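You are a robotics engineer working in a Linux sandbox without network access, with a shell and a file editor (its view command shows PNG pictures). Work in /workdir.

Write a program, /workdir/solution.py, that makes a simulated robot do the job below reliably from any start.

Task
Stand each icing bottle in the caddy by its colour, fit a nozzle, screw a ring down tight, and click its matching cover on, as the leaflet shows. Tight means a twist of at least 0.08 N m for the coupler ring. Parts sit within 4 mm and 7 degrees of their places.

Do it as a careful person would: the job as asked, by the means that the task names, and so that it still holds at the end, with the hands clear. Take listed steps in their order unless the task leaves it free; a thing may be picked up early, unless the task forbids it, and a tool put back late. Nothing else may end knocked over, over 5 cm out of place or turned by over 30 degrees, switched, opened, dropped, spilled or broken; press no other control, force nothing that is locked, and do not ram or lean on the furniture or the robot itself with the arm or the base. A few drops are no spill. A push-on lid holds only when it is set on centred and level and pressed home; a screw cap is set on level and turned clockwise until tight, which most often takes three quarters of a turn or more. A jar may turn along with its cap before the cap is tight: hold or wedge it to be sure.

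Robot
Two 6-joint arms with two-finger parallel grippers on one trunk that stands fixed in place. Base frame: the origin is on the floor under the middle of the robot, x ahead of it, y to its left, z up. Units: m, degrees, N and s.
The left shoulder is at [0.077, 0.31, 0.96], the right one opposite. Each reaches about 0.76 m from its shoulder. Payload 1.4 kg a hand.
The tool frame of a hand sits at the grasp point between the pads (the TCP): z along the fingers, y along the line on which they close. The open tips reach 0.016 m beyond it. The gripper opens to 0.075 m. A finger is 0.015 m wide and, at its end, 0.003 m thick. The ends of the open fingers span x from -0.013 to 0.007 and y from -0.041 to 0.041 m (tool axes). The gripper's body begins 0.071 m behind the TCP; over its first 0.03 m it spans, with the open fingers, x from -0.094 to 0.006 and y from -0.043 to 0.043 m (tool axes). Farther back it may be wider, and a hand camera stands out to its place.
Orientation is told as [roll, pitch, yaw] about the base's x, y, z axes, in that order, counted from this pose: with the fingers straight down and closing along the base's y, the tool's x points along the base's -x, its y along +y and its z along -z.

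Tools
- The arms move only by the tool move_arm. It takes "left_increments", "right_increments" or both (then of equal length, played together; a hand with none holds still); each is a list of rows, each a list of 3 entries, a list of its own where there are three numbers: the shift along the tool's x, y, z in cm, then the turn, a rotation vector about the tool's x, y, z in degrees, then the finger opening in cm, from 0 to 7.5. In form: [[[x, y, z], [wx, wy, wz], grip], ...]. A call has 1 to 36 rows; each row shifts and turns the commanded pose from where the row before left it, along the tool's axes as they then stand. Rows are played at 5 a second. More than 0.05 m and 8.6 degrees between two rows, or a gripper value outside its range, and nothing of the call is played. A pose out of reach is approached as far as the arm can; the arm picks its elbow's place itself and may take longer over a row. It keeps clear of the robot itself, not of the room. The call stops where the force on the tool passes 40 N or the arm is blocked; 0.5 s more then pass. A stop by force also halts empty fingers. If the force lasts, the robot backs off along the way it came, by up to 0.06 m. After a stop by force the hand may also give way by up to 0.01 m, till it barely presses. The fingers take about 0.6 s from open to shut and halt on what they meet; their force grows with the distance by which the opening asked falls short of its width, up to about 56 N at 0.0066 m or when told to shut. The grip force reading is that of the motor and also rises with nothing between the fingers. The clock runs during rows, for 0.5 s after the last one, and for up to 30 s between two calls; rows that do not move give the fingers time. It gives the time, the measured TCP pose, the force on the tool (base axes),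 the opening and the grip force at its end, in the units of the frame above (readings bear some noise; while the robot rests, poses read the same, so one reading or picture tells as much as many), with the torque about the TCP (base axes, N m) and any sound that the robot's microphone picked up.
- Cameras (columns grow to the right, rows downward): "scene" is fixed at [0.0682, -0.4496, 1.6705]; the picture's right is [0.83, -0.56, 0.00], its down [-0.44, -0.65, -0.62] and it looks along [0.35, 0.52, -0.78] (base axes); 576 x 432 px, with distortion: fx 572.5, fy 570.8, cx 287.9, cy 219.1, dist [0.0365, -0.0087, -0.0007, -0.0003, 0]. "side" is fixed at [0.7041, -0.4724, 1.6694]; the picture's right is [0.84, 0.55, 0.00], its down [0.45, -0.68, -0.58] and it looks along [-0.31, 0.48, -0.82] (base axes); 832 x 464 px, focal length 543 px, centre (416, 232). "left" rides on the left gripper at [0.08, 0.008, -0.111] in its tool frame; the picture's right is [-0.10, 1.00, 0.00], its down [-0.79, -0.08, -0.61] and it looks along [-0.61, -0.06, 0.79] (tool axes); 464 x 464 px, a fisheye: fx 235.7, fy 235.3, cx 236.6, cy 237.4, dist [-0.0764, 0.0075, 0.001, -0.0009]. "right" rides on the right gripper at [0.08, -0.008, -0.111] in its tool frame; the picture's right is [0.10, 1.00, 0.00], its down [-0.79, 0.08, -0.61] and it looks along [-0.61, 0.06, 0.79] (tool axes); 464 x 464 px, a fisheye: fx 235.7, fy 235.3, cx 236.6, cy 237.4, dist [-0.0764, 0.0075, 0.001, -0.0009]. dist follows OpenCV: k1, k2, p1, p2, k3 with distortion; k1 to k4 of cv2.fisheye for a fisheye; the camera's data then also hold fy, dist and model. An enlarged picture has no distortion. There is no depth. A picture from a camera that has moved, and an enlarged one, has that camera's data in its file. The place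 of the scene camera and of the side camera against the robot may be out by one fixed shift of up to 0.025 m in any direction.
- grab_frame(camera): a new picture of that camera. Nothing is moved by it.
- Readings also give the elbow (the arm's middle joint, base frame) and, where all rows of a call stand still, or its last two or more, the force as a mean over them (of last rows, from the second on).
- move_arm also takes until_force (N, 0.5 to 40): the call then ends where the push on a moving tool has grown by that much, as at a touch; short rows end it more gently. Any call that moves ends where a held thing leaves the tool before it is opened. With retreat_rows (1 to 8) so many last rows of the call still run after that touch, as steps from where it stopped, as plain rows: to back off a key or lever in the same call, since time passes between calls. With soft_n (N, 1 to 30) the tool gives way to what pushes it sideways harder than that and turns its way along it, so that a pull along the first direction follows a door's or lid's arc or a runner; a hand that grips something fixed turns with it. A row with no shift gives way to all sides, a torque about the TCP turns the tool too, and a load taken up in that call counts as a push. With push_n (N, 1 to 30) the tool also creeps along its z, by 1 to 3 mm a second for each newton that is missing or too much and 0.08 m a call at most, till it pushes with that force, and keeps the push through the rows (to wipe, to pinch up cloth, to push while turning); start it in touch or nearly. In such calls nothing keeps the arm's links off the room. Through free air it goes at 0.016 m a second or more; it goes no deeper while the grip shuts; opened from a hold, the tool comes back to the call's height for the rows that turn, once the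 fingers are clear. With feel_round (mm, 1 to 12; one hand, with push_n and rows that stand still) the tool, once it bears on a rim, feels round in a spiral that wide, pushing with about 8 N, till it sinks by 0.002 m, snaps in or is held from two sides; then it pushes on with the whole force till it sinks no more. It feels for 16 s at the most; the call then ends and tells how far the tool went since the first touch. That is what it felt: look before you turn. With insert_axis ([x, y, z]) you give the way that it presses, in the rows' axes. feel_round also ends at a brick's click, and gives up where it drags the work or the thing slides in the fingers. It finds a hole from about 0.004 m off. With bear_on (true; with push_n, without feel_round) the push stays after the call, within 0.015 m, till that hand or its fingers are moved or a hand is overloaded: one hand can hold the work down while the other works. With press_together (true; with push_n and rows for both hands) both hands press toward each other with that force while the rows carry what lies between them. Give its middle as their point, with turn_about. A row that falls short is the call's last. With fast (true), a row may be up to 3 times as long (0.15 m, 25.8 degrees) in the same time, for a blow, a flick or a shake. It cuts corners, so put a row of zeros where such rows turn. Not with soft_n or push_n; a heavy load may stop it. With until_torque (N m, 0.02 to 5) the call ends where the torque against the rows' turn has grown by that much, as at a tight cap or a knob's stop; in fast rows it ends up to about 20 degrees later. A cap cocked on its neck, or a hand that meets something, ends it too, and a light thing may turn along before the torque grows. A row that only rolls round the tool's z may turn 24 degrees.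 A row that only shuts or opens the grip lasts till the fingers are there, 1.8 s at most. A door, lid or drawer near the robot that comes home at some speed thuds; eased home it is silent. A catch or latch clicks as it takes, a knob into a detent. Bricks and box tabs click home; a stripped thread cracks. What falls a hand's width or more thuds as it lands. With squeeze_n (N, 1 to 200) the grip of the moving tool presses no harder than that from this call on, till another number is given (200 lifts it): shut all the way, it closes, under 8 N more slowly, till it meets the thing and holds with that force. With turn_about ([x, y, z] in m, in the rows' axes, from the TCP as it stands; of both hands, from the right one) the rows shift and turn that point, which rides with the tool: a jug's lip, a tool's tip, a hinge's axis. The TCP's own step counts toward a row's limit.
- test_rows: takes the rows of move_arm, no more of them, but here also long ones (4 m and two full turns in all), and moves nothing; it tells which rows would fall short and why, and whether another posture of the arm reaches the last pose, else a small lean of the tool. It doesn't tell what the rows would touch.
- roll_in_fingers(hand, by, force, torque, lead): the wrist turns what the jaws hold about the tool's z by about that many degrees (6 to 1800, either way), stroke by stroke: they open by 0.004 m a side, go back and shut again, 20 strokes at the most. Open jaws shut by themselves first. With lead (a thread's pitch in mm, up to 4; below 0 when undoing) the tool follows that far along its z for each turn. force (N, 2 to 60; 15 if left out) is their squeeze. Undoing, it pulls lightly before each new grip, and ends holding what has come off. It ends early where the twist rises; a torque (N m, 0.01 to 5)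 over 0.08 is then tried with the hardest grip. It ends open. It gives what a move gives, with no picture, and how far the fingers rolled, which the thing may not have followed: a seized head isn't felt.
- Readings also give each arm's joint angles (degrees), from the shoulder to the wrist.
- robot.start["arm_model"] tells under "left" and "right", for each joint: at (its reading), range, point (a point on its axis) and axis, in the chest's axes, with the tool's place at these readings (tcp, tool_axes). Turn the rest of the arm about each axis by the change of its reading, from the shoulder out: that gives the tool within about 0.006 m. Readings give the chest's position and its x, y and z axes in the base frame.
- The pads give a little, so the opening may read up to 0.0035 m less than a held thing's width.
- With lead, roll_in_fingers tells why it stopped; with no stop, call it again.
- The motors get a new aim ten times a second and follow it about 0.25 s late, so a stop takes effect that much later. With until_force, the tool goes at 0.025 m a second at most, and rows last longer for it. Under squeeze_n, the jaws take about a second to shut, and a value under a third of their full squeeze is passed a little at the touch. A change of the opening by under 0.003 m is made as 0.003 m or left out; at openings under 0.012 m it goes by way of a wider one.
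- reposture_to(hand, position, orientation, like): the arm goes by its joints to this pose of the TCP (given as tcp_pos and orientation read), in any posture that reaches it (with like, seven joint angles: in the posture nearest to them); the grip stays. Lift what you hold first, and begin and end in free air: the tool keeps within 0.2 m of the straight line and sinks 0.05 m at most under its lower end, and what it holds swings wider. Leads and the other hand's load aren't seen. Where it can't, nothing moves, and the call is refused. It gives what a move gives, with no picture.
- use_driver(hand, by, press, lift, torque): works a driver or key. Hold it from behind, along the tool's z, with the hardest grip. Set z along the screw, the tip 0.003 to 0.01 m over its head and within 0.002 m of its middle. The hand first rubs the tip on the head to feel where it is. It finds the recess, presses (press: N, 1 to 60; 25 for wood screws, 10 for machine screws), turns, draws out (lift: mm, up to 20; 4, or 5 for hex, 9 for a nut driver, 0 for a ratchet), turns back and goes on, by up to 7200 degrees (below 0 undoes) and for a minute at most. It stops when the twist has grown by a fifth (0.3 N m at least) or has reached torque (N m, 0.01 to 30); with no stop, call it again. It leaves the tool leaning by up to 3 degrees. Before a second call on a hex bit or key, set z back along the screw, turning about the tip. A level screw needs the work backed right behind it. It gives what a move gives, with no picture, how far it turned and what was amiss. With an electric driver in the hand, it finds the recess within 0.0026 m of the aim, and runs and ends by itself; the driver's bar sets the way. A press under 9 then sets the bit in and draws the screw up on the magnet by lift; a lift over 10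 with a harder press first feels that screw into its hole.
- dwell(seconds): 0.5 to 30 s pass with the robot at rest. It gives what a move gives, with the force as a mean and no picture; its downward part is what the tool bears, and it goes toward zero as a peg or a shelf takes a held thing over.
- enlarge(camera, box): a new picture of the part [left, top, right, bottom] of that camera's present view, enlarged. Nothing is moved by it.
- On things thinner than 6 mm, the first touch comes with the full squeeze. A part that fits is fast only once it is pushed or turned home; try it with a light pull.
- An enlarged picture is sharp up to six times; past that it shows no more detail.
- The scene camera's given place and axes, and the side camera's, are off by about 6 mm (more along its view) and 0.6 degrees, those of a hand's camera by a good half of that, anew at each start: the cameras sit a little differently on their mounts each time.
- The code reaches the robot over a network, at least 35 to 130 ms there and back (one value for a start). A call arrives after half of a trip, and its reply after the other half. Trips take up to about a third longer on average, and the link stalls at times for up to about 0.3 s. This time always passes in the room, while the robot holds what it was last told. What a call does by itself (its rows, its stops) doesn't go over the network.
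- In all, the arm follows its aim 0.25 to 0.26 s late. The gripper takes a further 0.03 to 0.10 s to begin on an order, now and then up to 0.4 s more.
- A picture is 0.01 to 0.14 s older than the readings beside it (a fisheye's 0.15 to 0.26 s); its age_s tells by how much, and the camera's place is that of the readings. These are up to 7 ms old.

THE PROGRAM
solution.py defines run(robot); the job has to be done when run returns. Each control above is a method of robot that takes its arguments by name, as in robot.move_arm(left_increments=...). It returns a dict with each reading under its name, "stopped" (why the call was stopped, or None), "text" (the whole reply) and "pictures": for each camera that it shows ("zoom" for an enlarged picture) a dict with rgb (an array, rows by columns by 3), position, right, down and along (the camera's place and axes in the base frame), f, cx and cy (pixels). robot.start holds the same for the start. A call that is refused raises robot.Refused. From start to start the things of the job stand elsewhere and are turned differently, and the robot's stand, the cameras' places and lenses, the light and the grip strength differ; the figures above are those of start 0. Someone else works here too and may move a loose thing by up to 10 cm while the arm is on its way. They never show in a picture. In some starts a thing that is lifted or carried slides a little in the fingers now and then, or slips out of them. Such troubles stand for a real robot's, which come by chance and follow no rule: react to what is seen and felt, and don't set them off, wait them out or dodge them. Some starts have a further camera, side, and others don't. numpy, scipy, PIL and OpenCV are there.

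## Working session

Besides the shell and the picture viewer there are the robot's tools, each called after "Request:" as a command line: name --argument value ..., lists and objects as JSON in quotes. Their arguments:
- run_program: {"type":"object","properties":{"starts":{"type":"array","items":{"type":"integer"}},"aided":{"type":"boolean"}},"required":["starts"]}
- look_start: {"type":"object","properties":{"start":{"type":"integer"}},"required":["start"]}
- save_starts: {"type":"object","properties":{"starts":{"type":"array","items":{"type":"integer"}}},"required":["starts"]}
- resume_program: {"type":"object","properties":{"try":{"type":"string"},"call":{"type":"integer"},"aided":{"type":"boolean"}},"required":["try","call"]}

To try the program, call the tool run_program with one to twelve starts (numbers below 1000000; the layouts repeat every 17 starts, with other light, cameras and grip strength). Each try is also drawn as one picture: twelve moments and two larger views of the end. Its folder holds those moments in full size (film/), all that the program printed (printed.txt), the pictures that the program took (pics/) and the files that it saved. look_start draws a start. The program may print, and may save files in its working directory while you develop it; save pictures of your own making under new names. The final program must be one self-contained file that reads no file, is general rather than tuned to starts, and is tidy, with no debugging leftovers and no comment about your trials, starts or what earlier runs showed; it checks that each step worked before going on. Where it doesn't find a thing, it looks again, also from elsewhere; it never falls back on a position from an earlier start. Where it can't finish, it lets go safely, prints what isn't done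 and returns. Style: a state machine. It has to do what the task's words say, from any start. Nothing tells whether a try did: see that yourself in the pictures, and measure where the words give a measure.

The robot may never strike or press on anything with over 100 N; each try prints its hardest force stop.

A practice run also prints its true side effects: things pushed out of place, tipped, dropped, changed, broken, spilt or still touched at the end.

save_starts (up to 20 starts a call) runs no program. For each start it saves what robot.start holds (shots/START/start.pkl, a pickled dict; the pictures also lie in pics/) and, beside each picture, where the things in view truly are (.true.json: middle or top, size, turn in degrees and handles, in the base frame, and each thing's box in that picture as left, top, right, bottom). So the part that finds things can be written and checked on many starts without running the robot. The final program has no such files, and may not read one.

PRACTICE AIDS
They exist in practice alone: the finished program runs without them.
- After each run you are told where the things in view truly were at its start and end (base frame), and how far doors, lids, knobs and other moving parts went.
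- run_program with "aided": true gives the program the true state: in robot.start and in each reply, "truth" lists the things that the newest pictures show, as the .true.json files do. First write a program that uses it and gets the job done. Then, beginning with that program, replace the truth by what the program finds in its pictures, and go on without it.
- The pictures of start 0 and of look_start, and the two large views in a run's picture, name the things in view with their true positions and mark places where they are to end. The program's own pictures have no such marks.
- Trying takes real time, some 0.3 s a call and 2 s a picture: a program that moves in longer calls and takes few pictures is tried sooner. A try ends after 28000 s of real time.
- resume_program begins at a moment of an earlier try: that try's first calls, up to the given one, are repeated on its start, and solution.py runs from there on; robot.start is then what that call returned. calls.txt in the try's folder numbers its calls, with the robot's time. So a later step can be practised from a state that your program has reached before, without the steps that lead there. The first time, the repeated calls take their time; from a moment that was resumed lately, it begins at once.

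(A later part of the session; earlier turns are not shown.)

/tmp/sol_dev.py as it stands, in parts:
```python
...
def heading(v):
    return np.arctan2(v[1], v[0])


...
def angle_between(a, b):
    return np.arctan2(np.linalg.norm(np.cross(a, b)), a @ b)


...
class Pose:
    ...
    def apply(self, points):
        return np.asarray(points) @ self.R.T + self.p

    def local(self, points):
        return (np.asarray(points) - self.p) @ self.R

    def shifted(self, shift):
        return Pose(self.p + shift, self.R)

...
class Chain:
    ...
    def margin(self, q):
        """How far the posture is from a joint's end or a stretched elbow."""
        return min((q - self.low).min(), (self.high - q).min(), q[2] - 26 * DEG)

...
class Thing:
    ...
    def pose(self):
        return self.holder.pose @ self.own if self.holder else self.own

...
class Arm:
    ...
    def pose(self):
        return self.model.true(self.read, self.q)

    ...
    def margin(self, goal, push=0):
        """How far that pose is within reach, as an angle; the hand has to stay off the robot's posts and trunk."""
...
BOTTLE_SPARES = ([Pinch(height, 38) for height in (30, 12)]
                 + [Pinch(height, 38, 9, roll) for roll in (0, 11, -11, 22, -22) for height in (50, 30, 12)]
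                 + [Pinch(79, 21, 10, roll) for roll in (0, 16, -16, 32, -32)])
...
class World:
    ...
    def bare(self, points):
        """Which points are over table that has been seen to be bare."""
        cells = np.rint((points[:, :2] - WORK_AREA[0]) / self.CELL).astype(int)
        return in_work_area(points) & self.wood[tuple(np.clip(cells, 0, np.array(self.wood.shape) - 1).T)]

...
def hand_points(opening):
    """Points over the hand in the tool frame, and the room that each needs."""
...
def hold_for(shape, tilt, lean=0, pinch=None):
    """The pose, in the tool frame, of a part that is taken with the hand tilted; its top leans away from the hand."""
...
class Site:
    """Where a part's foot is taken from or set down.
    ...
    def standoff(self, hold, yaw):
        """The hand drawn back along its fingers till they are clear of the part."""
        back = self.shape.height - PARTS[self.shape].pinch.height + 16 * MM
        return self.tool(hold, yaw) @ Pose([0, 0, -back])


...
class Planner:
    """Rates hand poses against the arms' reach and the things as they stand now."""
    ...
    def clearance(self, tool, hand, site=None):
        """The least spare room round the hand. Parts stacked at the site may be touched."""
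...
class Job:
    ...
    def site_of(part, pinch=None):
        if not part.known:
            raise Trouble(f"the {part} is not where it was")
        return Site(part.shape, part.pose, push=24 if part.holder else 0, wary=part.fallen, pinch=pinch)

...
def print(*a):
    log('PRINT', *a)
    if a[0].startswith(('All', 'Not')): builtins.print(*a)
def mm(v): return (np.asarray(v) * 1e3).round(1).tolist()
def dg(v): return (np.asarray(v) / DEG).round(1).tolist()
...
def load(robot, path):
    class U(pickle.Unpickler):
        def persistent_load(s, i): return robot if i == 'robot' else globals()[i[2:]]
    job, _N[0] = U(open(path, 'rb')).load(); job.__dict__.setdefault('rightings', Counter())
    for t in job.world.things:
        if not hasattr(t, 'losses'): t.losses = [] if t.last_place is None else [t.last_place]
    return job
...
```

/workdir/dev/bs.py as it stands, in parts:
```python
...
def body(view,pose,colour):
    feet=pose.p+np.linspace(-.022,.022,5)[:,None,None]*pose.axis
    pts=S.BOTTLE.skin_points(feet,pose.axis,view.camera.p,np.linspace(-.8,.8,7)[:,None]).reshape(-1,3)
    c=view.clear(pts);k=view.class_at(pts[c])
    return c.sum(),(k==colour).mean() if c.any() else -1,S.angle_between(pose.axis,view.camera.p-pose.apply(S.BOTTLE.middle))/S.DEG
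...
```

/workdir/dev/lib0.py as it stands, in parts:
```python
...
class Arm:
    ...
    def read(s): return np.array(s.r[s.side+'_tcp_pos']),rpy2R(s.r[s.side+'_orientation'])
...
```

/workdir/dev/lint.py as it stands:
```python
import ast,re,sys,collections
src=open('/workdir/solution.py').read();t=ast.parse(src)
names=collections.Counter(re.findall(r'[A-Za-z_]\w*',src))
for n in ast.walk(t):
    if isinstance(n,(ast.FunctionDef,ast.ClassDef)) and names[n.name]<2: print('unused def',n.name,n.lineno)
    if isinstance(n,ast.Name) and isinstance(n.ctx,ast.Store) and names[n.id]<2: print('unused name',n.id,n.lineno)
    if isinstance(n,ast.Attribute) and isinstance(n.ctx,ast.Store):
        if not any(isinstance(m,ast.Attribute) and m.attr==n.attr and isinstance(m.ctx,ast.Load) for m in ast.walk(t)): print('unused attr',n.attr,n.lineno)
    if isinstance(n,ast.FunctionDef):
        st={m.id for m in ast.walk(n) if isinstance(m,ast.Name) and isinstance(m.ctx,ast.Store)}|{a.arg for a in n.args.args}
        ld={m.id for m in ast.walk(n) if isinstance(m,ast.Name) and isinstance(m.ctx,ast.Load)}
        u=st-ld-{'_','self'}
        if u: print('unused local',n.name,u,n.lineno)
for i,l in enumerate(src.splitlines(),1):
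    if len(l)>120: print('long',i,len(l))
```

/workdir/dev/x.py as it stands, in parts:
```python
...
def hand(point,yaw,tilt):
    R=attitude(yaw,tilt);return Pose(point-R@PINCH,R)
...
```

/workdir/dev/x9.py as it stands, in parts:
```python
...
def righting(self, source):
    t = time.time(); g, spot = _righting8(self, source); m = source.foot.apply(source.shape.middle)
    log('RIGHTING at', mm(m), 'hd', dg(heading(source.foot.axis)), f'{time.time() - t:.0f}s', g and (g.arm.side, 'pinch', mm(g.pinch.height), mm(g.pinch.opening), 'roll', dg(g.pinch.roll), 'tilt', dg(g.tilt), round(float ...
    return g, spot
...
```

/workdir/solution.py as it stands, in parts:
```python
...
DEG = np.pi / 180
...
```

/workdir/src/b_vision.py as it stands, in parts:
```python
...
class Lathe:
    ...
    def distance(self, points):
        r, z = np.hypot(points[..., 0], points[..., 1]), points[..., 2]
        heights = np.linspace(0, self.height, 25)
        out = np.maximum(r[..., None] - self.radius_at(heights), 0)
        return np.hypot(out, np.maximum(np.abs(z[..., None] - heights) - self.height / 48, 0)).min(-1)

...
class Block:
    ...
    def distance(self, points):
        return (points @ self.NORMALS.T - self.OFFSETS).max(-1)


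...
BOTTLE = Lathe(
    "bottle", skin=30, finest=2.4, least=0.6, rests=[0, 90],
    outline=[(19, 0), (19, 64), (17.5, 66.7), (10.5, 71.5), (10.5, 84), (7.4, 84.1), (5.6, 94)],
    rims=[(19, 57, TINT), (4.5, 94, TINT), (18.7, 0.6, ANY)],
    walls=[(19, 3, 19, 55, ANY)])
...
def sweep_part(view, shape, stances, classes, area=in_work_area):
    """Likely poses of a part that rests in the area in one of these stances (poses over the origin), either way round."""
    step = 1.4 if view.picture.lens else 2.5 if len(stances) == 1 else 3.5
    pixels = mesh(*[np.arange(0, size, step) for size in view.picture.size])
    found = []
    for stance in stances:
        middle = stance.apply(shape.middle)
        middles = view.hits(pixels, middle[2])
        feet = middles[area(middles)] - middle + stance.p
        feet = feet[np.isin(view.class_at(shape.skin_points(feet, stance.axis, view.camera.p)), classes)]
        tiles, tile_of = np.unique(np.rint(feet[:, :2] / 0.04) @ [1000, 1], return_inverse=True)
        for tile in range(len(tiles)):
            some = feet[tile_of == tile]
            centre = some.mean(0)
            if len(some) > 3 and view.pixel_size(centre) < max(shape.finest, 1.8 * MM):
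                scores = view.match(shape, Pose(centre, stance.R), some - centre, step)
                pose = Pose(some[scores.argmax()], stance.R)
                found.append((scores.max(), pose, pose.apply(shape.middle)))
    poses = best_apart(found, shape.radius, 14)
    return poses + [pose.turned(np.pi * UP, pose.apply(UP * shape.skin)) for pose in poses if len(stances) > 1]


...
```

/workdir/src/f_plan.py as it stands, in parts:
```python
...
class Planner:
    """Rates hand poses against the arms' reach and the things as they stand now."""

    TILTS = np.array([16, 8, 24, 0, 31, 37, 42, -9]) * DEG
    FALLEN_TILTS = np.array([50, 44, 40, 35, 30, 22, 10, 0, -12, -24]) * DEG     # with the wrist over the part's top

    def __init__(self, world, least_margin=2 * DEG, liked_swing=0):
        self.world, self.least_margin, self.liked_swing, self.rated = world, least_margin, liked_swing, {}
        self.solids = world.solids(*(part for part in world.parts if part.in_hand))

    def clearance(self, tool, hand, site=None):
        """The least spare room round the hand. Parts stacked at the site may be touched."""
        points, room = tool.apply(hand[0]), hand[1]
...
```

```bash
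cd /workdir && cat > dev/far.py <<'E'
from rp import *
import time
job=S.load(object(),'/workdir/runs/037_start405/ck/0560_choose.ck');w=job.world;b=w.parts[3]
print(S.mm(b.pose.p),S.dg(S.heading(b.pose.axis)),S.mm(w.leaflet.pose.p))
for tilts in ([50,44,40,35,30,22,10,0,-12,-24],[50,44,40,35,30,22,10,0,-12,-24,-33,-40,-46]):
    S.Planner.FALLEN_TILTS=np.array(tilts)*S.DEG
    t=time.time();g,spot=S.Planner(w,job.AMPLE_MARGIN).righting(job.site_of(b))
    print(f'{time.time()-t:.0f}s',g and (g.arm.side,S.mm(g.pinch.height),S.dg(g.tilt),g.score,S.mm(spot.foot.p),S.dg(spot.lean)))
pl=S.Planner(w,job.AMPLE_MARGIN);arm=w.left
for pinch in S.BOTTLE_SPARES[:5]:
  for tilt in (-24,-33,-40,-46):
    site=S.Site(S.BOTTLE,b.pose,wary=True,pinch=pinch);hold=S.hold_for(S.BOTTLE,-tilt*S.DEG,S.angle_between(S.UP,b.pose.axis),pinch);yaw=S.heading(b.pose.axis)
    tool=site.tool(hold,yaw);hand=S.hand_points(pinch.opening);body=tool.apply(hand[0]);room=hand[1]
    print(S.mm(pinch.height),tilt,'margin',[S.dg(arm.margin(p)) for p in (tool,tool.shifted(.022*S.UP),site.standoff(hold,yaw))],'clear',S.mm(pl.clearance(tool,hand,site)),'bare',w.bare(body[(room>.01)&(body[:,2]-room<.79)]).all(),'self',S.mm(S.BOTTLE.distance(hold.local(S.hand_points(.042)[0])).min()))
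E
cd dev && python3 far.py
```

```text
[662.5, 317.6, 758.9] 7.8 [596.0, 49.2, 740.0]
1s None
2s ('left', 12.0, 124.0, np.float64(1.9462733618893544), [420.0, 260.0, 740.0], 90.0)
30.0 -24 margin [-57.3, -57.3, -57.3] clear -3.3 bare True self 2.0
30.0 -33 margin [-57.3, -57.3, 23.9] clear -4.6 bare True self 2.1
30.0 -40 margin [25.5, 24.5, 44.5] clear -5.5 bare True self 2.0
30.0 -46 margin [38.9, 38.5, 56.9] clear -6.1 bare True self 2.0
12.0 -24 margin [-57.3, -57.3, -57.3] clear -3.0 bare True self 2.0
12.0 -33 margin [17.1, 15.3, 35.0] clear -2.6 bare True self 2.1
12.0 -40 margin [36.4, 35.6, 52.3] clear -1.8 bare True self 2.0
12.0 -46 margin [47.5, 47.2, 57.3] clear -2.3 bare True self 2.0
50.0 -24 margin [-57.3, -57.3, -57.3] clear 2.5 bare True self 2.0
50.0 -33 margin [-57.3, -57.3, 4.5] clear 1.3 bare True self 2.1
50.0 -40 margin [7.2, 5.3, 34.4] clear 0.4 bare True self 2.0
50.0 -46 margin [27.4, 26.9, 48.7] clear -1.2 bare True self 2.0
30.0 -24 margin [-57.3, -57.3, -57.3] clear -0.3 bare True self 2.0
30.0 -33 margin [-57.3, -57.3, 23.9] clear -1.5 bare True self 2.1
30.0 -40 margin [25.5, 24.5, 44.5] clear -2.4 bare True self 2.0
30.0 -46 margin [38.9, 38.5, 56.9] clear -3.1 bare True self 2.0
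12.0 -24 margin [-57.3, -57.3, -57.3] clear -0.9 bare True self 2.0
12.0 -33 margin [17.1, 15.3, 35.0] clear -1.1 bare True self 2.1
12.0 -40 margin [36.4, 35.6, 52.3] clear -0.7 bare True self 2.0
12.0 -46 margin [47.5, 47.2, 57.3] clear -0.1 bare True self 2.0
```

```bash
cd /workdir && python3 - <<'E'
def sub(path,a,b):
    s=open(path).read(); assert s.count(a)==1,(path,a,s.count(a)); open(path,'w').write(s.replace(a,b))
sub('src/f_plan.py',"np.array([50, 44, 40, 35, 30, 22, 10, 0, -12, -24]) * DEG     # with the wrist over the part's top","np.array([50, 44, 40, 35, 30, 22, 10, 0, -12, -24, -34, -43]) * DEG   # wrist over the part's top")
sub('src/b_vision.py','"""Likely poses of a part that rests in the area in one of these stances (poses over the origin), either way round."""','"""Likely poses of a part in the area, in one of these stances (poses over the origin), either way round."""')
E
python3 dev/build.py && python3 dev/lint.py && cp solution.py keep/final_v4.py && rm -rf keep/src_v4 && cp -r src keep/src_v4 && grep -n "open(\|pickle\|import \|truth" solution.py
```

```text
2327 lines
unused def __matmul__ 88
unused local edges {'eye'} 435
unused local edges {'eye'} 462
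unused local edges {'eye'} 490
unused def __str__ 857
7:from collections import Counter, defaultdict
9:import cv2
10:import numpy as np
11:from scipy.spatial.transform import Rotation
```

Request:
run_program --starts '[500,501,502,503,504,505,506,507,508,509,510,511]'

```text
start 500: the program ran to its end; ended at 1811 s after 1383 calls; force stops 0; side effects: none; picture: runs/038_start500/film.png
truly, at the start (base frame, m): bottle caddy middle [0.479, 0.049, 0.754], turned -83.0 degrees; pink icing bottle middle [0.454, 0.355, 0.787], turned 25.0 degrees; piping nozzle middle [0.342, -0.169, 0.76], turned -91.0 degrees; yellow icing bottle middle [0.506, 0.255, 0.787], turned 152.0 degrees; piping nozzle middle [0.393, -0.17, 0.76], turned -91.0 degrees; green icing bottle middle [0.317, 0.238, 0.787], turned 48.0 degrees; piping nozzle middle [0.444, -0.171, 0.76], turned -91.0 degrees; blue icing bottle middle [0.6, 0.379, 0.787], turned -115.0 degrees; piping nozzle middle [0.495, -0.172, 0.76], turned -91.0 degrees; coupler ring middle [0.342, -0.219, 0.752], turned -91.0 degrees; pink nozzle cover middle [0.443, -0.271, 0.754], turned -91.0 degrees; coupler ring middle [0.393, -0.22, 0.752], turned -91.0 degrees; yellow nozzle cover middle [0.341, -0.269, 0.754], turned -91.0 degrees; coupler ring middle [0.443, -0.221, 0.752], turned -91.0 degrees; green nozzle cover middle [0.494, -0.272, 0.754], turned -91.0 degrees; coupler ring middle [0.494, -0.222, 0.752], turned -91.0 degrees
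truly, at the end (base frame, m): bottle caddy middle [0.478, 0.052, 0.754], turned -83.0 degrees; pink icing bottle middle [0.467, 0.151, 0.795], turned -69.0 degrees; piping nozzle middle [0.492, -0.047, 0.848], turned -143.0 degrees; yellow icing bottle middle [0.473, 0.085, 0.795], turned 69.0 degrees; piping nozzle middle [0.482, 0.019, 0.848], turned -127.0 degrees; green icing bottle middle [0.482, 0.02, 0.795], turned -31.0 degrees; piping nozzle middle [0.473, 0.086, 0.848], turned -129.0 degrees; blue icing bottle middle [0.492, -0.047, 0.795], turned 131.0 degrees; piping nozzle middle [0.468, 0.151, 0.848], turned -129.0 degrees; coupler ring middle [0.492, -0.047, 0.83], turned 36.0 degrees; pink nozzle cover middle [0.468, 0.151, 0.863], turned -47.0 degrees; coupler ring middle [0.482, 0.02, 0.83], turned 54.0 degrees; yellow nozzle cover middle [0.473, 0.086, 0.863], turned -54.0 degrees; coupler ring middle [0.473, 0.085, 0.83], turned 60.0 degrees; green nozzle cover middle [0.482, 0.019, 0.863], turned -58.0 degrees; coupler ring middle [0.467, 0.151, 0.83], turned 63.0 degrees
fetch: the blue cover is not where it was
carry: the planned way no longer suits the blue cover's place
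All four bottles are fitted.

start 501: the program ran to its end; ended at 1779 s after 1353 calls; force stops 0; side effects: none; picture: runs/038_start501/film.png
truly, at the start (base frame, m): bottle caddy middle [0.454, 0.005, 0.754], turned -90.0 degrees; pink icing bottle middle [0.338, 0.211, 0.787], turned -108.0 degrees; piping nozzle middle [0.288, -0.241, 0.76], turned -89.0 degrees; yellow icing bottle middle [0.406, 0.226, 0.787], turned -37.0 degrees; piping nozzle middle [0.339, -0.24, 0.76], turned -89.0 degrees; green icing bottle middle [0.275, 0.015, 0.787], turned 5.0 degrees; piping nozzle middle [0.39, -0.239, 0.76], turned -89.0 degrees; blue icing bottle middle [0.485, 0.345, 0.787], turned 82.0 degrees; piping nozzle middle [0.441, -0.238, 0.76], turned -89.0 degrees; coupler ring middle [0.289, -0.291, 0.752], turned -89.0 degrees; pink nozzle cover middle [0.392, -0.339, 0.754], turned -89.0 degrees; coupler ring middle [0.34, -0.29, 0.752], turned -89.0 degrees; yellow nozzle cover middle [0.29, -0.341, 0.754], turned -89.0 degrees; coupler ring middle [0.391, -0.289, 0.752], turned -89.0 degrees; green nozzle cover middle [0.443, -0.338, 0.754], turned -89.0 degrees; coupler ring middle [0.442, -0.288, 0.752], turned -89.0 degrees
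truly, at the end (base frame, m): bottle caddy middle [0.454, 0.006, 0.754], turned -90.0 degrees; pink icing bottle middle [0.453, 0.104, 0.795], turned -177.0 degrees; piping nozzle middle [0.452, -0.094, 0.848], turned -155.0 degrees; yellow icing bottle middle [0.453, 0.04, 0.795], turned -114.0 degrees; piping nozzle middle [0.453, -0.028, 0.848], turned -155.0 degrees; green icing bottle middle [0.453, -0.028, 0.795], turned -74.0 degrees; piping nozzle middle [0.453, 0.04, 0.848], turned -112.0 degrees; blue icing bottle middle [0.452, -0.094, 0.795], turned -63.0 degrees; piping nozzle middle [0.453, 0.104, 0.848], turned -110.0 degrees; coupler ring middle [0.452, -0.094, 0.83], turned 21.0 degrees; pink nozzle cover middle [0.453, 0.104, 0.863], turned -35.0 degrees; coupler ring middle [0.453, -0.028, 0.83], turned 32.0 degrees; yellow nozzle cover middle [0.453, 0.04, 0.863], turned -97.0 degrees; coupler ring middle [0.453, 0.04, 0.83], turned 75.0 degrees; green nozzle cover middle [0.453, -0.028, 0.863], turned -40.0 degrees; coupler ring middle [0.453, 0.104, 0.83], turned 76.0 degrees
lower: the nozzle is held up 9 mm over its place
All four bottles are fitted.

start 502: the program ran to its end; ended at 1797 s after 1373 calls; force stops 0; side effects: none; picture: runs/038_start502/film.png
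truly, at the start (base frame, m): bottle caddy middle [0.52, 0.085, 0.754], turned -94.0 degrees; pink icing bottle middle [0.364, 0.429, 0.787], turned 55.0 degrees; piping nozzle middle [0.367, -0.126, 0.76], turned -94.0 degrees; yellow icing bottle middle [0.568, 0.334, 0.787], turned 165.0 degrees; piping nozzle middle [0.418, -0.13, 0.76], turned -94.0 degrees; green icing bottle middle [0.377, 0.15, 0.787], turned 166.0 degrees; piping nozzle middle [0.468, -0.134, 0.76], turned -94.0 degrees; blue icing bottle middle [0.649, 0.421, 0.787], turned 36.0 degrees; piping nozzle middle [0.519, -0.138, 0.76], turned -94.0 degrees; coupler ring middle [0.363, -0.176, 0.752], turned -94.0 degrees; pink nozzle cover middle [0.461, -0.234, 0.754], turned -94.0 degrees; coupler ring middle [0.414, -0.18, 0.752], turned -94.0 degrees; yellow nozzle cover middle [0.359, -0.226, 0.754], turned -94.0 degrees; coupler ring middle [0.465, -0.184, 0.752], turned -94.0 degrees; green nozzle cover middle [0.512, -0.238, 0.754], turned -94.0 degrees; coupler ring middle [0.516, -0.188, 0.752], turned -94.0 degrees
truly, at the end (base frame, m): bottle caddy middle [0.52, 0.086, 0.754], turned -94.0 degrees; pink icing bottle middle [0.528, 0.186, 0.795], turned -36.0 degrees; piping nozzle middle [0.514, -0.014, 0.848], turned -130.0 degrees; yellow icing bottle middle [0.524, 0.12, 0.795], turned 83.0 degrees; piping nozzle middle [0.52, 0.054, 0.848], turned -133.0 degrees; green icing bottle middle [0.519, 0.054, 0.795], turned 107.0 degrees; piping nozzle middle [0.524, 0.12, 0.848], turned -121.0 degrees; blue icing bottle middle [0.514, -0.014, 0.795], turned -43.0 degrees; piping nozzle middle [0.528, 0.185, 0.848], turned -135.0 degrees; coupler ring middle [0.528, 0.186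, 0.83], turned 75.0 degrees; pink nozzle cover middle [0.528, 0.185, 0.863], turned -56.0 degrees; coupler ring middle [0.514, -0.014, 0.83], turned 52.0 degrees; yellow nozzle cover middle [0.524, 0.12, 0.863], turned -55.0 degrees; coupler ring middle [0.519, 0.054, 0.83], turned 57.0 degrees; green nozzle cover middle [0.52, 0.054, 0.863], turned -65.0 degrees; coupler ring middle [0.524, 0.12, 0.83], turned 57.0 degrees
fetch: the ring is not where it was
lower: the ring is held up 4 mm over its place
All four bottles are fitted.

start 503: the program ran to its end; ended at 1861 s after 1407 calls; force stops 0; side effects: none; picture: runs/038_start503/film.png
truly, at the start (base frame, m): bottle caddy middle [0.538, 0.096, 0.754], turned -86.0 degrees; pink icing bottle middle [0.503, 0.374, 0.787], turned 27.0 degrees; piping nozzle middle [0.424, -0.114, 0.76], turned -94.0 degrees; yellow icing bottle middle [0.503, 0.295, 0.787], turned 175.0 degrees; piping nozzle middle [0.475, -0.118, 0.76], turned -94.0 degrees; green icing bottle middle [0.43, 0.369, 0.787], turned -98.0 degrees; piping nozzle middle [0.525, -0.121, 0.76], turned -94.0 degrees; blue icing bottle middle [0.516, 0.498, 0.787], turned -26.0 degrees; piping nozzle middle [0.576, -0.124, 0.76], turned -94.0 degrees; coupler ring middle [0.42, -0.164, 0.752], turned -94.0 degrees; pink nozzle cover middle [0.519, -0.221, 0.754], turned -94.0 degrees; coupler ring middle [0.471, -0.168, 0.752], turned -94.0 degrees; yellow nozzle cover middle [0.417, -0.214, 0.754], turned -94.0 degrees; coupler ring middle [0.522, -0.171, 0.752], turned -94.0 degrees; green nozzle cover middle [0.57, -0.224, 0.754], turned -94.0 degrees; coupler ring middle [0.573, -0.174, 0.752], turned -94.0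 degrees
truly, at the end (base frame, m): bottle caddy middle [0.54, 0.099, 0.754], turned -86.0 degrees; pink icing bottle middle [0.534, 0.198, 0.795], turned -49.0 degrees; piping nozzle middle [0.546, -0.001, 0.848], turned -103.0 degrees; yellow icing bottle middle [0.538, 0.132, 0.795], turned 106.0 degrees; piping nozzle middle [0.538, 0.132, 0.848], turned -133.0 degrees; green icing bottle middle [0.541, 0.066, 0.795], turned -174.0 degrees; piping nozzle middle [0.534, 0.198, 0.848], turned -114.0 degrees; blue icing bottle middle [0.546, -0.001, 0.795], turned -77.0 degrees; piping nozzle middle [0.542, 0.066, 0.848], turned -130.0 degrees; coupler ring middle [0.546, -0.001, 0.83], turned 79.0 degrees; pink nozzle cover middle [0.534, 0.198, 0.863], turned -22.0 degrees; coupler ring middle [0.538, 0.132, 0.83], turned 51.0 degrees; yellow nozzle cover middle [0.538, 0.132, 0.863], turned -60.0 degrees; coupler ring middle [0.534, 0.198, 0.83], turned 65.0 degrees; green nozzle cover middle [0.542, 0.066, 0.863], turned -67.0 degrees; coupler ring middle [0.541, 0.066, 0.83], turned 55.0 degrees
All four bottles are fitted.

start 504: the program ran to its end; ended at 1769 s after 1330 calls; force stops 0; side effects: none; picture: runs/038_start504/film.png
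truly, at the start (base frame, m): bottle caddy middle [0.514, 0.105, 0.754], turned -92.0 degrees; pink icing bottle middle [0.331, 0.486, 0.787], turned -109.0 degrees; piping nozzle middle [0.324, -0.091, 0.76], turned -90.0 degrees; yellow icing bottle middle [0.4, 0.165, 0.787], turned -131.0 degrees; piping nozzle middle [0.375, -0.092, 0.76], turned -90.0 degrees; green icing bottle middle [0.369, 0.282, 0.787], turned -180.0 degrees; piping nozzle middle [0.426, -0.092, 0.76], turned -90.0 degrees; blue icing bottle middle [0.504, 0.41, 0.787], turned -91.0 degrees; piping nozzle middle [0.477, -0.092, 0.76], turned -90.0 degrees; coupler ring middle [0.323, -0.141, 0.752], turned -90.0 degrees; pink nozzle cover middle [0.425, -0.192, 0.754], turned -90.0 degrees; coupler ring middle [0.374, -0.142, 0.752], turned -90.0 degrees; yellow nozzle cover middle [0.323, -0.191, 0.754], turned -90.0 degrees; coupler ring middle [0.425, -0.142, 0.752], turned -90.0 degrees; green nozzle cover middle [0.476, -0.192, 0.754], turned -90.0 degrees; coupler ring middle [0.476, -0.142, 0.752], turned -90.0 degrees
truly, at the end (base frame, m): bottle caddy middle [0.515, 0.106, 0.754], turned -92.0 degrees; pink icing bottle middle [0.519, 0.204, 0.795], turned 150.0 degrees; piping nozzle middle [0.51, 0.005, 0.848], turned -117.0 degrees; yellow icing bottle middle [0.515, 0.14, 0.795], turned 121.0 degrees; piping nozzle middle [0.515, 0.073, 0.848], turned -139.0 degrees; green icing bottle middle [0.515, 0.073, 0.795], turned 84.0 degrees; piping nozzle middle [0.514, 0.14, 0.848], turned -171.0 degrees; blue icing bottle middle [0.51, 0.005, 0.795], turned -176.0 degrees; piping nozzle middle [0.519, 0.204, 0.848], turned -113.0 degrees; coupler ring middle [0.51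, 0.005, 0.83], turned 62.0 degrees; pink nozzle cover middle [0.519, 0.204, 0.863], turned -49.0 degrees; coupler ring middle [0.515, 0.073, 0.83], turned 40.0 degrees; yellow nozzle cover middle [0.514, 0.14, 0.863], turned -48.0 degrees; coupler ring middle [0.515, 0.14, 0.83], turned 11.0 degrees; green nozzle cover middle [0.515, 0.073, 0.863], turned -65.0 degrees; coupler ring middle [0.519, 0.204, 0.83], turned 69.0 degrees
All four bottles are fitted.

start 505: the program ran to its end; ended at 2021 s after 1606 calls; force stops 0; side effects: none; picture: runs/038_start505/film.png
truly, at the start (base frame, m): bottle caddy middle [0.436, 0.073, 0.754], turned -72.0 degrees; pink icing bottle middle [0.457, 0.421, 0.787], turned -57.0 degrees; piping nozzle middle [0.325, -0.128, 0.76], turned -93.0 degrees; yellow icing bottle middle [0.431, 0.257, 0.787], turned -110.0 degrees; piping nozzle middle [0.376, -0.13, 0.76], turned -93.0 degrees; green icing bottle middle [0.305, 0.181, 0.787], turned -124.0 degrees; piping nozzle middle [0.427, -0.133, 0.76], turned -93.0 degrees; blue icing bottle middle [0.546, 0.353, 0.787], turned -88.0 degrees; piping nozzle middle [0.478, -0.136, 0.76], turned -93.0 degrees; coupler ring middle [0.323, -0.178, 0.752], turned -93.0 degrees; pink nozzle cover middle [0.422, -0.233, 0.754], turned -93.0 degrees; coupler ring middle [0.374, -0.18, 0.752], turned -93.0 degrees; yellow nozzle cover middle [0.32, -0.228, 0.754], turned -93.0 degrees; coupler ring middle [0.425, -0.183, 0.752], turned -93.0 degrees; green nozzle cover middle [0.473, -0.236, 0.754], turned -93.0 degrees; coupler ring middle [0.476, -0.186, 0.752], turned -93.0 degrees
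truly, at the end (base frame, m): bottle caddy middle [0.435, 0.074, 0.754], turned -73.0 degrees; pink icing bottle middle [0.404, 0.169, 0.795], turned -146.0 degrees; piping nozzle middle [0.464, -0.019, 0.848], turned -114.0 degrees; yellow icing bottle middle [0.427, 0.106, 0.795], turned 177.0 degrees; piping nozzle middle [0.446, 0.043, 0.848], turned -126.0 degrees; green icing bottle middle [0.446, 0.043, 0.795], turned 162.0 degrees; piping nozzle middle [0.427, 0.106, 0.848], turned -121.0 degrees; blue icing bottle middle [0.464, -0.019, 0.795], turned -179.0 degrees; piping nozzle middle [0.404, 0.169, 0.848], turned -110.0 degrees; coupler ring middle [0.464, -0.019, 0.83], turned 50.0 degrees; pink nozzle cover middle [0.404, 0.169, 0.863], turned -51.0 degrees; coupler ring middle [0.446, 0.043, 0.83], turned 55.0 degrees; yellow nozzle cover middle [0.427, 0.106, 0.863], turned -56.0 degrees; coupler ring middle [0.427, 0.106, 0.83], turned 66.0 degrees; green nozzle cover middle [0.446, 0.043, 0.863], turned -49.0 degrees; coupler ring middle [0.404, 0.169, 0.83], turned 87.0 degrees
fetch: the ring is not where it was
carry: the planned way no longer suits the green cover's place
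All four bottles are fitted.

start 506: the program ran to its end; ended at 1758 s after 1326 calls; force stops 0; side effects: none; picture: runs/038_start506/film.png
truly, at the start (base frame, m): bottle caddy middle [0.401, -0.05, 0.754], turned -79.0 degrees; pink icing bottle middle [0.318, 0.202, 0.787], turned -137.0 degrees; piping nozzle middle [0.33, -0.274, 0.76], turned -94.0 degrees; yellow icing bottle middle [0.43, 0.133, 0.787], turned -124.0 degrees; piping nozzle middle [0.381, -0.278, 0.76], turned -94.0 degrees; green icing bottle middle [0.288, 0.135, 0.787], turned -162.0 degrees; piping nozzle middle [0.432, -0.282, 0.76], turned -94.0 degrees; blue icing bottle middle [0.432, 0.292, 0.787], turned 21.0 degrees; piping nozzle middle [0.483, -0.286, 0.76], turned -94.0 degrees; coupler ring middle [0.327, -0.324, 0.752], turned -94.0 degrees; pink nozzle cover middle [0.425, -0.382, 0.754], turned -94.0 degrees; coupler ring middle [0.377, -0.328, 0.752], turned -94.0 degrees; yellow nozzle cover middle [0.323, -0.374, 0.754], turned -94.0 degrees; coupler ring middle [0.428, -0.332, 0.752], turned -94.0 degrees; green nozzle cover middle [0.475, -0.385, 0.754], turned -94.0 degrees; coupler ring middle [0.479, -0.335, 0.752], turned -94.0 degrees
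truly, at the end (base frame, m): bottle caddy middle [0.399, -0.049, 0.754], turned -80.0 degrees; pink icing bottle middle [0.382, 0.049, 0.795], turned 151.0 degrees; piping nozzle middle [0.416, -0.148, 0.848], turned -132.0 degrees; yellow icing bottle middle [0.394, -0.016, 0.795], turned 161.0 degrees; piping nozzle middle [0.404, -0.081, 0.848], turned -125.0 degrees; green icing bottle middle [0.404, -0.081, 0.795], turned 110.0 degrees; piping nozzle middle [0.393, -0.016, 0.848], turned -108.0 degrees; blue icing bottle middle [0.416, -0.148, 0.795], turned -86.0 degrees; piping nozzle middle [0.382, 0.049, 0.848], turned -103.0 degrees; coupler ring middle [0.416, -0.148, 0.83], turned 57.0 degrees; pink nozzle cover middle [0.382, 0.049, 0.863], turned -31.0 degrees; coupler ring middle [0.404, -0.081, 0.83], turned 67.0 degrees; yellow nozzle cover middle [0.393, -0.016, 0.863], turned -35.0 degrees; coupler ring middle [0.394, -0.016, 0.83], turned 77.0 degrees; green nozzle cover middle [0.404, -0.081, 0.863], turned -39.0 degrees; coupler ring middle [0.382, 0.049, 0.83], turned 85.0 degrees
All four bottles are fitted.

start 507: the program ran to its end; ended at 1759 s after 1393 calls; force stops 0; side effects: none; picture: runs/038_start507/film.png
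truly, at the start (base frame, m): bottle caddy middle [0.495, 0.028, 0.754], turned -83.0 degrees; pink icing bottle middle [0.409, 0.343, 0.787], turned 18.0 degrees; piping nozzle middle [0.309, -0.223, 0.76], turned -88.0 degrees; yellow icing bottle middle [0.473, 0.324, 0.787], turned 83.0 degrees; piping nozzle middle [0.36, -0.222, 0.76], turned -88.0 degrees; green icing bottle middle [0.308, 0.18, 0.787], turned 178.0 degrees; piping nozzle middle [0.411, -0.22, 0.76], turned -88.0 degrees; blue icing bottle middle [0.626, 0.321, 0.787], turned -163.0 degrees; piping nozzle middle [0.462, -0.219, 0.76], turned -88.0 degrees; coupler ring middle [0.31, -0.273, 0.752], turned -88.0 degrees; pink nozzle cover middle [0.413, -0.32, 0.754], turned -88.0 degrees; coupler ring middle [0.361, -0.272, 0.752], turned -88.0 degrees; yellow nozzle cover middle [0.311, -0.323, 0.754], turned -88.0 degrees; coupler ring middle [0.412, -0.27, 0.752], turned -88.0 degrees; green nozzle cover middle [0.464, -0.319, 0.754], turned -88.0 degrees; coupler ring middle [0.463, -0.269, 0.752], turned -88.0 degrees
truly, at the end (base frame, m): bottle caddy middle [0.497, 0.029, 0.754], turned -83.0 degrees; pink icing bottle middle [0.486, 0.128, 0.795], turned -106.0 degrees; piping nozzle middle [0.509, -0.07, 0.848], turned -123.0 degrees; yellow icing bottle middle [0.494, 0.063, 0.795], turned -43.0 degrees; piping nozzle middle [0.5, -0.005, 0.848], turned -117.0 degrees; green icing bottle middle [0.5, -0.005, 0.795], turned 99.0 degrees; piping nozzle middle [0.493, 0.063, 0.848], turned -154.0 degrees; blue icing bottle middle [0.508, -0.07, 0.795], turned 85.0 degrees; piping nozzle middle [0.486, 0.128, 0.848], turned -139.0 degrees; coupler ring middle [0.508, -0.07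, 0.83], turned 64.0 degrees; pink nozzle cover middle [0.486, 0.128, 0.863], turned -40.0 degrees; coupler ring middle [0.5, -0.005, 0.83], turned 70.0 degrees; yellow nozzle cover middle [0.493, 0.063, 0.863], turned -93.0 degrees; coupler ring middle [0.494, 0.063, 0.83], turned 31.0 degrees; green nozzle cover middle [0.5, -0.005, 0.863], turned -50.0 degrees; coupler ring middle [0.486, 0.128, 0.83], turned 37.0 degrees
lower: the ring is held up 4 mm over its place
All four bottles are fitted.

start 508: the program ran to its end; ended at 1828 s after 1400 calls; force stops 0; side effects: none; picture: runs/038_start508/film.png
truly, at the start (base frame, m): bottle caddy middle [0.513, 0.039, 0.754], turned -95.0 degrees; pink icing bottle middle [0.49, 0.313, 0.787], turned -46.0 degrees; piping nozzle middle [0.321, -0.183, 0.76], turned -78.0 degrees; yellow icing bottle middle [0.476, 0.251, 0.787], turned -176.0 degrees; piping nozzle middle [0.371, -0.173, 0.76], turned -78.0 degrees; green icing bottle middle [0.393, 0.329, 0.787], turned 22.0 degrees; piping nozzle middle [0.421, -0.162, 0.76], turned -78.0 degrees; blue icing bottle middle [0.604, 0.463, 0.787], turned 160.0 degrees; piping nozzle middle [0.471, -0.152, 0.76], turned -78.0 degrees; coupler ring middle [0.332, -0.232, 0.752], turned -78.0 degrees; pink nozzle cover middle [0.442, -0.26, 0.754], turned -78.0 degrees; coupler ring middle [0.382, -0.222, 0.752], turned -78.0 degrees; yellow nozzle cover middle [0.342, -0.281, 0.754], turned -78.0 degrees; coupler ring middle [0.432, -0.211, 0.752], turned -78.0 degrees; green nozzle cover middle [0.492, -0.25, 0.754], turned -78.0 degrees; coupler ring middle [0.481, -0.201, 0.752], turned -78.0 degrees
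truly, at the end (base frame, m): bottle caddy middle [0.515, 0.038, 0.754], turned -95.0 degrees; pink icing bottle middle [0.523, 0.136, 0.795], turned -117.0 degrees; piping nozzle middle [0.506, -0.06, 0.848], turned -135.0 degrees; yellow icing bottle middle [0.519, 0.072, 0.795], turned 80.0 degrees; piping nozzle middle [0.511, 0.007, 0.848], turned -130.0 degrees; green icing bottle middle [0.511, 0.007, 0.795], turned -71.0 degrees; piping nozzle middle [0.519, 0.072, 0.848], turned -129.0 degrees; blue icing bottle middle [0.507, -0.06, 0.795], turned 66.0 degrees; piping nozzle middle [0.523, 0.136, 0.848], turned -98.0 degrees; coupler ring middle [0.507, -0.06, 0.83], turned 61.0 degrees; pink nozzle cover middle [0.523, 0.136, 0.863], turned -40.0 degrees; coupler ring middle [0.511, 0.007, 0.83], turned 52.0 degrees; yellow nozzle cover middle [0.519, 0.072, 0.863], turned -41.0 degrees; coupler ring middle [0.519, 0.072, 0.83], turned 43.0 degrees; green nozzle cover middle [0.511, 0.007, 0.863], turned -40.0 degrees; coupler ring middle [0.523, 0.136, 0.83], turned 99.0 degrees
lower: the ring is held up 5 mm over its place
carry: the planned way no longer suits the green cover's place
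All four bottles are fitted.

start 509: the program ran to its end; ended at 1748 s after 1369 calls; force stops 0; side effects: none; picture: runs/038_start509/film.png
truly, at the start (base frame, m): bottle caddy middle [0.392, 0.05, 0.754], turned 62.0 degrees; pink icing bottle middle [0.321, 0.37, 0.787], turned 145.0 degrees; piping nozzle middle [0.284, -0.141, 0.76], turned -105.0 degrees; yellow icing bottle middle [0.43, 0.325, 0.787], turned -174.0 degrees; piping nozzle middle [0.334, -0.154, 0.76], turned -105.0 degrees; green icing bottle middle [0.384, 0.247, 0.787], turned -101.0 degrees; piping nozzle middle [0.383, -0.167, 0.76], turned -105.0 degrees; blue icing bottle middle [0.553, 0.338, 0.787], turned 108.0 degrees; piping nozzle middle [0.433, -0.18, 0.76], turned -105.0 degrees; coupler ring middle [0.272, -0.19, 0.752], turned -105.0 degrees; pink nozzle cover middle [0.358, -0.264, 0.754], turned -105.0 degrees; coupler ring middle [0.321, -0.202, 0.752], turned -105.0 degrees; yellow nozzle cover middle [0.259, -0.238, 0.754], turned -105.0 degrees; coupler ring middle [0.371, -0.215, 0.752], turned -105.0 degrees; green nozzle cover middle [0.407, -0.276, 0.754], turned -105.0 degrees; coupler ring middle [0.42, -0.228, 0.752], turned -105.0 degrees
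truly, at the end (base frame, m): bottle caddy middle [0.392, 0.052, 0.754], turned 62.0 degrees; pink icing bottle middle [0.345, -0.035, 0.795], turned 34.0 degrees; piping nozzle middle [0.345, -0.036, 0.848], turned -140.0 degrees; yellow icing bottle middle [0.378, 0.023, 0.795], turned 93.0 degrees; piping nozzle middle [0.378, 0.022, 0.848], turned -133.0 degrees; green icing bottle middle [0.409, 0.081, 0.795], turned -172.0 degrees; piping nozzle middle [0.409, 0.081, 0.848], turned -118.0 degrees; blue icing bottle middle [0.438, 0.14, 0.795], turned 27.0 degrees; piping nozzle middle [0.438, 0.14, 0.848], turned -121.0 degrees; coupler ring middle [0.345, -0.035, 0.83], turned 47.0 degrees; pink nozzle cover middle [0.345, -0.036, 0.863], turned -65.0 degrees; coupler ring middle [0.378, 0.023, 0.83], turned 52.0 degrees; yellow nozzle cover middle [0.378, 0.022, 0.863], turned -78.0 degrees; coupler ring middle [0.409, 0.081, 0.83], turned 59.0 degrees; green nozzle cover middle [0.409, 0.081, 0.863], turned -58.0 degrees; coupler ring middle [0.438, 0.14, 0.83], turned 59.0 degrees
lower: the ring is held up 4 mm over its place
All four bottles are fitted.

start 510: the program ran to its end; ended at 1749 s after 1410 calls; force stops 0; side effects: none; picture: runs/038_start510/film.png
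truly, at the start (base frame, m): bottle caddy middle [0.505, 0.102, 0.754], turned 66.0 degrees; pink icing bottle middle [0.522, 0.415, 0.787], turned 156.0 degrees; piping nozzle middle [0.419, -0.138, 0.76], turned -91.0 degrees; yellow icing bottle middle [0.505, 0.334, 0.787], turned 104.0 degrees; piping nozzle middle [0.47, -0.138, 0.76], turned -91.0 degrees; green icing bottle middle [0.417, 0.399, 0.787], turned -15.0 degrees; piping nozzle middle [0.521, -0.139, 0.76], turned -91.0 degrees; blue icing bottle middle [0.554, 0.484, 0.787], turned -73.0 degrees; piping nozzle middle [0.572, -0.14, 0.76], turned -91.0 degrees; coupler ring middle [0.418, -0.188, 0.752], turned -91.0 degrees; pink nozzle cover middle [0.52, -0.239, 0.754], turned -91.0 degrees; coupler ring middle [0.469, -0.188, 0.752], turned -91.0 degrees; yellow nozzle cover middle [0.418, -0.238, 0.754], turned -91.0 degrees; coupler ring middle [0.52, -0.189, 0.752], turned -91.0 degrees; green nozzle cover middle [0.571, -0.24, 0.754], turned -91.0 degrees; coupler ring middle [0.571, -0.19, 0.752], turned -91.0 degrees
truly, at the end (base frame, m): bottle caddy middle [0.504, 0.103, 0.754], turned 66.0 degrees; pink icing bottle middle [0.463, 0.014, 0.795], turned 51.0 degrees; piping nozzle middle [0.463, 0.014, 0.848], turned -127.0 degrees; yellow icing bottle middle [0.491, 0.074, 0.795], turned 18.0 degrees; piping nozzle middle [0.491, 0.073, 0.848], turned -125.0 degrees; green icing bottle middle [0.518, 0.134, 0.795], turned -100.0 degrees; piping nozzle middle [0.543, 0.194, 0.848], turned -128.0 degrees; blue icing bottle middle [0.544, 0.194, 0.795], turned -158.0 degrees; piping nozzle middle [0.518, 0.134, 0.848], turned -134.0 degrees; coupler ring middle [0.463, 0.014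, 0.83], turned 54.0 degrees; pink nozzle cover middle [0.463, 0.014, 0.863], turned -61.0 degrees; coupler ring middle [0.544, 0.194, 0.83], turned 59.0 degrees; yellow nozzle cover middle [0.491, 0.073, 0.863], turned -60.0 degrees; coupler ring middle [0.491, 0.074, 0.83], turned 62.0 degrees; green nozzle cover middle [0.518, 0.134, 0.863], turned -69.0 degrees; coupler ring middle [0.518, 0.134, 0.83], turned 100.0 degrees
lower: the green cover is held up 10 mm over its place
All four bottles are fitted.

start 511: the program ran to its end; ended at 1756 s after 1316 calls; force stops 0; side effects: none; picture: runs/038_start511/film.png
truly, at the start (base frame, m): bottle caddy middle [0.421, 0.087, 0.754], turned -91.0 degrees; pink icing bottle middle [0.246, 0.415, 0.787], turned 135.0 degrees; piping nozzle middle [0.27, -0.102, 0.76], turned -102.0 degrees; yellow icing bottle middle [0.312, 0.24, 0.787], turned 68.0 degrees; piping nozzle middle [0.32, -0.113, 0.76], turned -102.0 degrees; green icing bottle middle [0.209, 0.348, 0.787], turned 68.0 degrees; piping nozzle middle [0.37, -0.123, 0.76], turned -102.0 degrees; blue icing bottle middle [0.379, 0.396, 0.787], turned -51.0 degrees; piping nozzle middle [0.42, -0.134, 0.76], turned -102.0 degrees; coupler ring middle [0.26, -0.151, 0.752], turned -102.0 degrees; pink nozzle cover middle [0.349, -0.221, 0.754], turned -102.0 degrees; coupler ring middle [0.309, -0.161, 0.752], turned -102.0 degrees; yellow nozzle cover middle [0.249, -0.199, 0.754], turned -102.0 degrees; coupler ring middle [0.359, -0.172, 0.752], turned -102.0 degrees; green nozzle cover middle [0.398, -0.232, 0.754], turned -102.0 degrees; coupler ring middle [0.409, -0.183, 0.752], turned -102.0 degrees
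truly, at the end (base frame, m): bottle caddy middle [0.42, 0.089, 0.754], turned -91.0 degrees; pink icing bottle middle [0.421, 0.19, 0.795], turned 35.0 degrees; piping nozzle middle [0.419, 0.124, 0.848], turned -117.0 degrees; yellow icing bottle middle [0.419, 0.124, 0.795], turned 6.0 degrees; piping nozzle middle [0.417, -0.008, 0.848], turned -133.0 degrees; green icing bottle middle [0.421, 0.058, 0.795], turned -1.0 degrees; piping nozzle middle [0.421, 0.058, 0.848], turned -140.0 degrees; blue icing bottle middle [0.417, -0.008, 0.795], turned -154.0 degrees; piping nozzle middle [0.422, 0.189, 0.848], turned -110.0 degrees; coupler ring middle [0.417, -0.008, 0.83], turned 55.0 degrees; pink nozzle cover middle [0.422, 0.189, 0.863], turned -59.0 degrees; coupler ring middle [0.421, 0.058, 0.83], turned 58.0 degrees; yellow nozzle cover middle [0.419, 0.124, 0.863], turned -60.0 degrees; coupler ring middle [0.419, 0.124, 0.83], turned 61.0 degrees; green nozzle cover middle [0.421, 0.058, 0.863], turned -70.0 degrees; coupler ring middle [0.421, 0.19, 0.83], turned 65.0 degrees
fetch: the nozzle is not where it was
All four bottles are fitted.
```

```bash
cd /workdir && cat dev/blue.py | head -30 && python3 dev/blue.py 038 500:.492,-.047 501:.452,-.094 502:.514,-.014 503:.546,-.001 504:.51,.005 505:.464,-.019 506:.416,-.148 507:.508,-.07 508:.507,-.06 509:.438,.14 510:.544,.194 511:.417,-.008
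```

```text
# blue.py batch: last close picture that shows the blue stack, per run
import sys,glob,json,os,cv2,numpy as np
blue=dict(a.split(':') for a in sys.argv[2:])
tiles=[]
for run in sorted(glob.glob(f'/workdir/runs/{sys.argv[1]}_*')):
    s=run.split('start')[-1]; x,y=map(float,blue[s].split(','));P=np.array([x,y,.852])
    fs=sorted(glob.glob(run+'/pics/*_zoom.json'),key=lambda f:-int(os.path.basename(f).split('_')[0]))
    got=0
    for f in fs:
        d=json.load(open(f));R=np.array([d['right'],d['down'],d['along']]);l=R@(P-d['position']);u=l[:2]/l[2]*d['f']+[d['cx'],d['cy']]
        im=cv2.imread(f[:-4]+'png')
        if l[2]>0 and (u>60).all() and (u<im.shape[0]-60).all():
            h=.05*d['f']/l[2];M=np.array([[-130/h,0,130+u[0]*130/h],[0,-130/h,130+u[1]*130/h]])
            t=(255*(cv2.warpAffine(im,M,(260,260),flags=cv2.INTER_CUBIC)/255.)**.7).astype(np.uint8);cv2.putText(t,s+' '+os.path.basename(f).split('_')[0],(3,14),0,.5,(0,255,255));tiles.append(t);got+=1
            if got==2:break
while len(tiles)%6: tiles.append(tiles[0]*0)
cv2.imwrite('/workdir/view/m.png',np.vstack([np.hstack(tiles[i:i+6]) for i in range(0,len(tiles),6)]))
```

View /workdir/view/m.png

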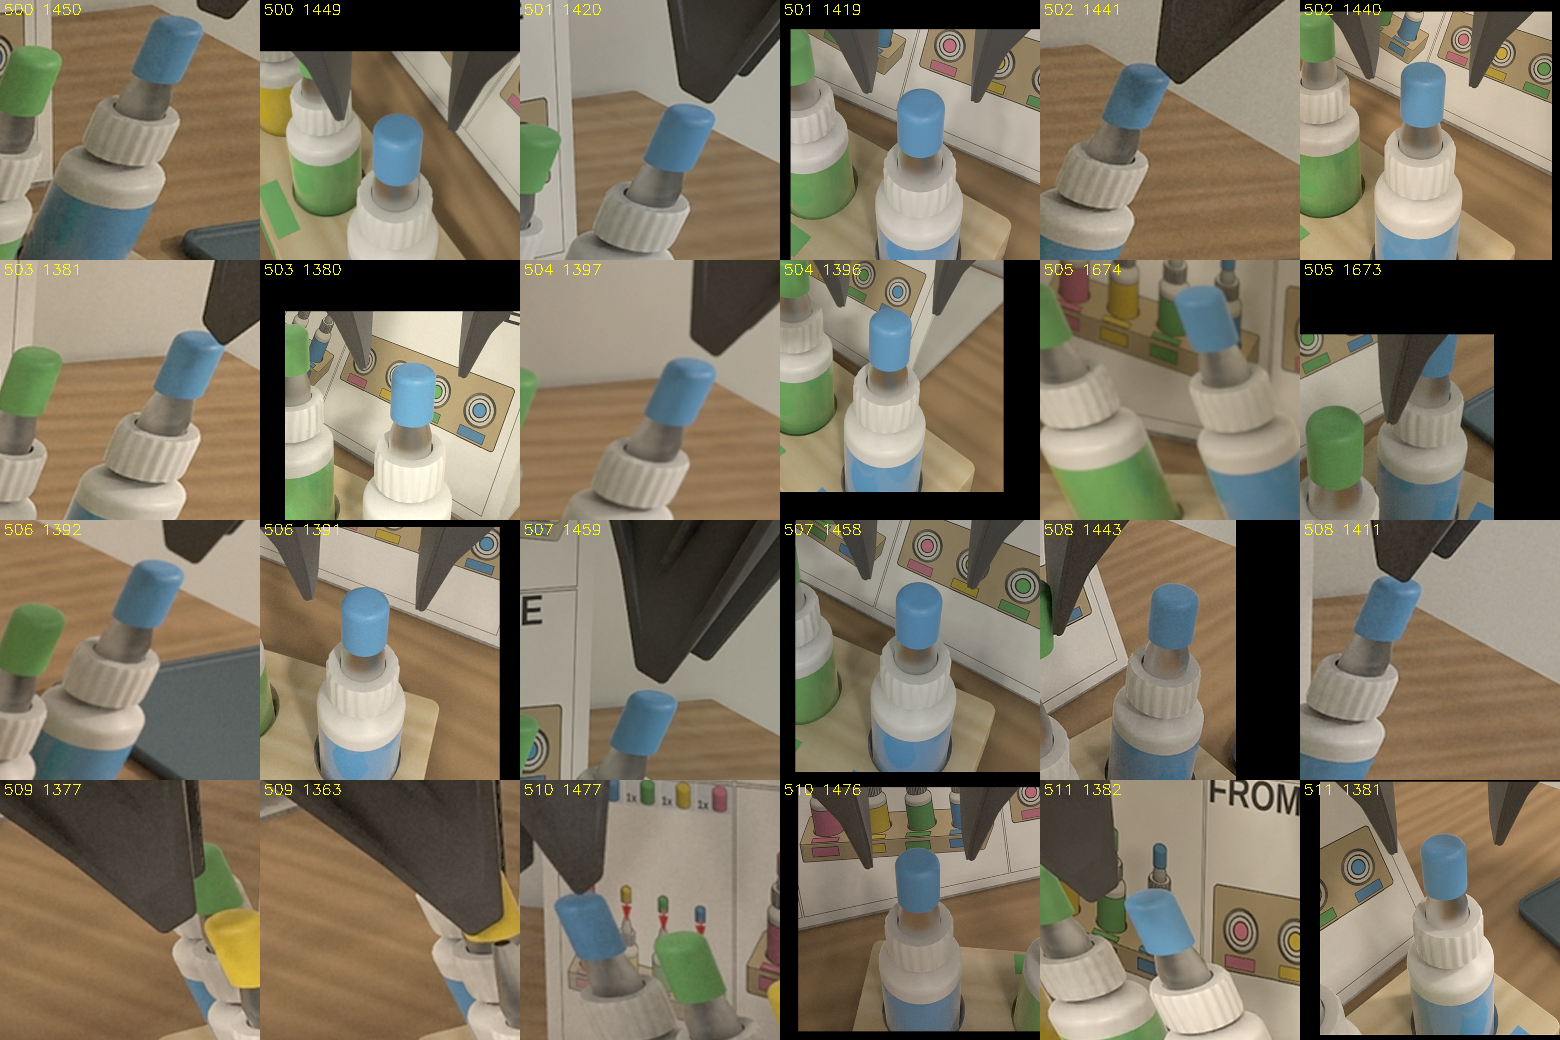

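```bash
cd /workdir && python3 - <<'E'
import cv2,glob
f=sorted(glob.glob('runs/038_start509/film/11_*'))[0];im=cv2.imread(f);print(im.shape)
cv2.imwrite('view/m.png',cv2.resize(im,None,fx=1.6,fy=1.6,interpolation=cv2.INTER_CUBIC))
E
```

```text
(400, 640, 3)
```

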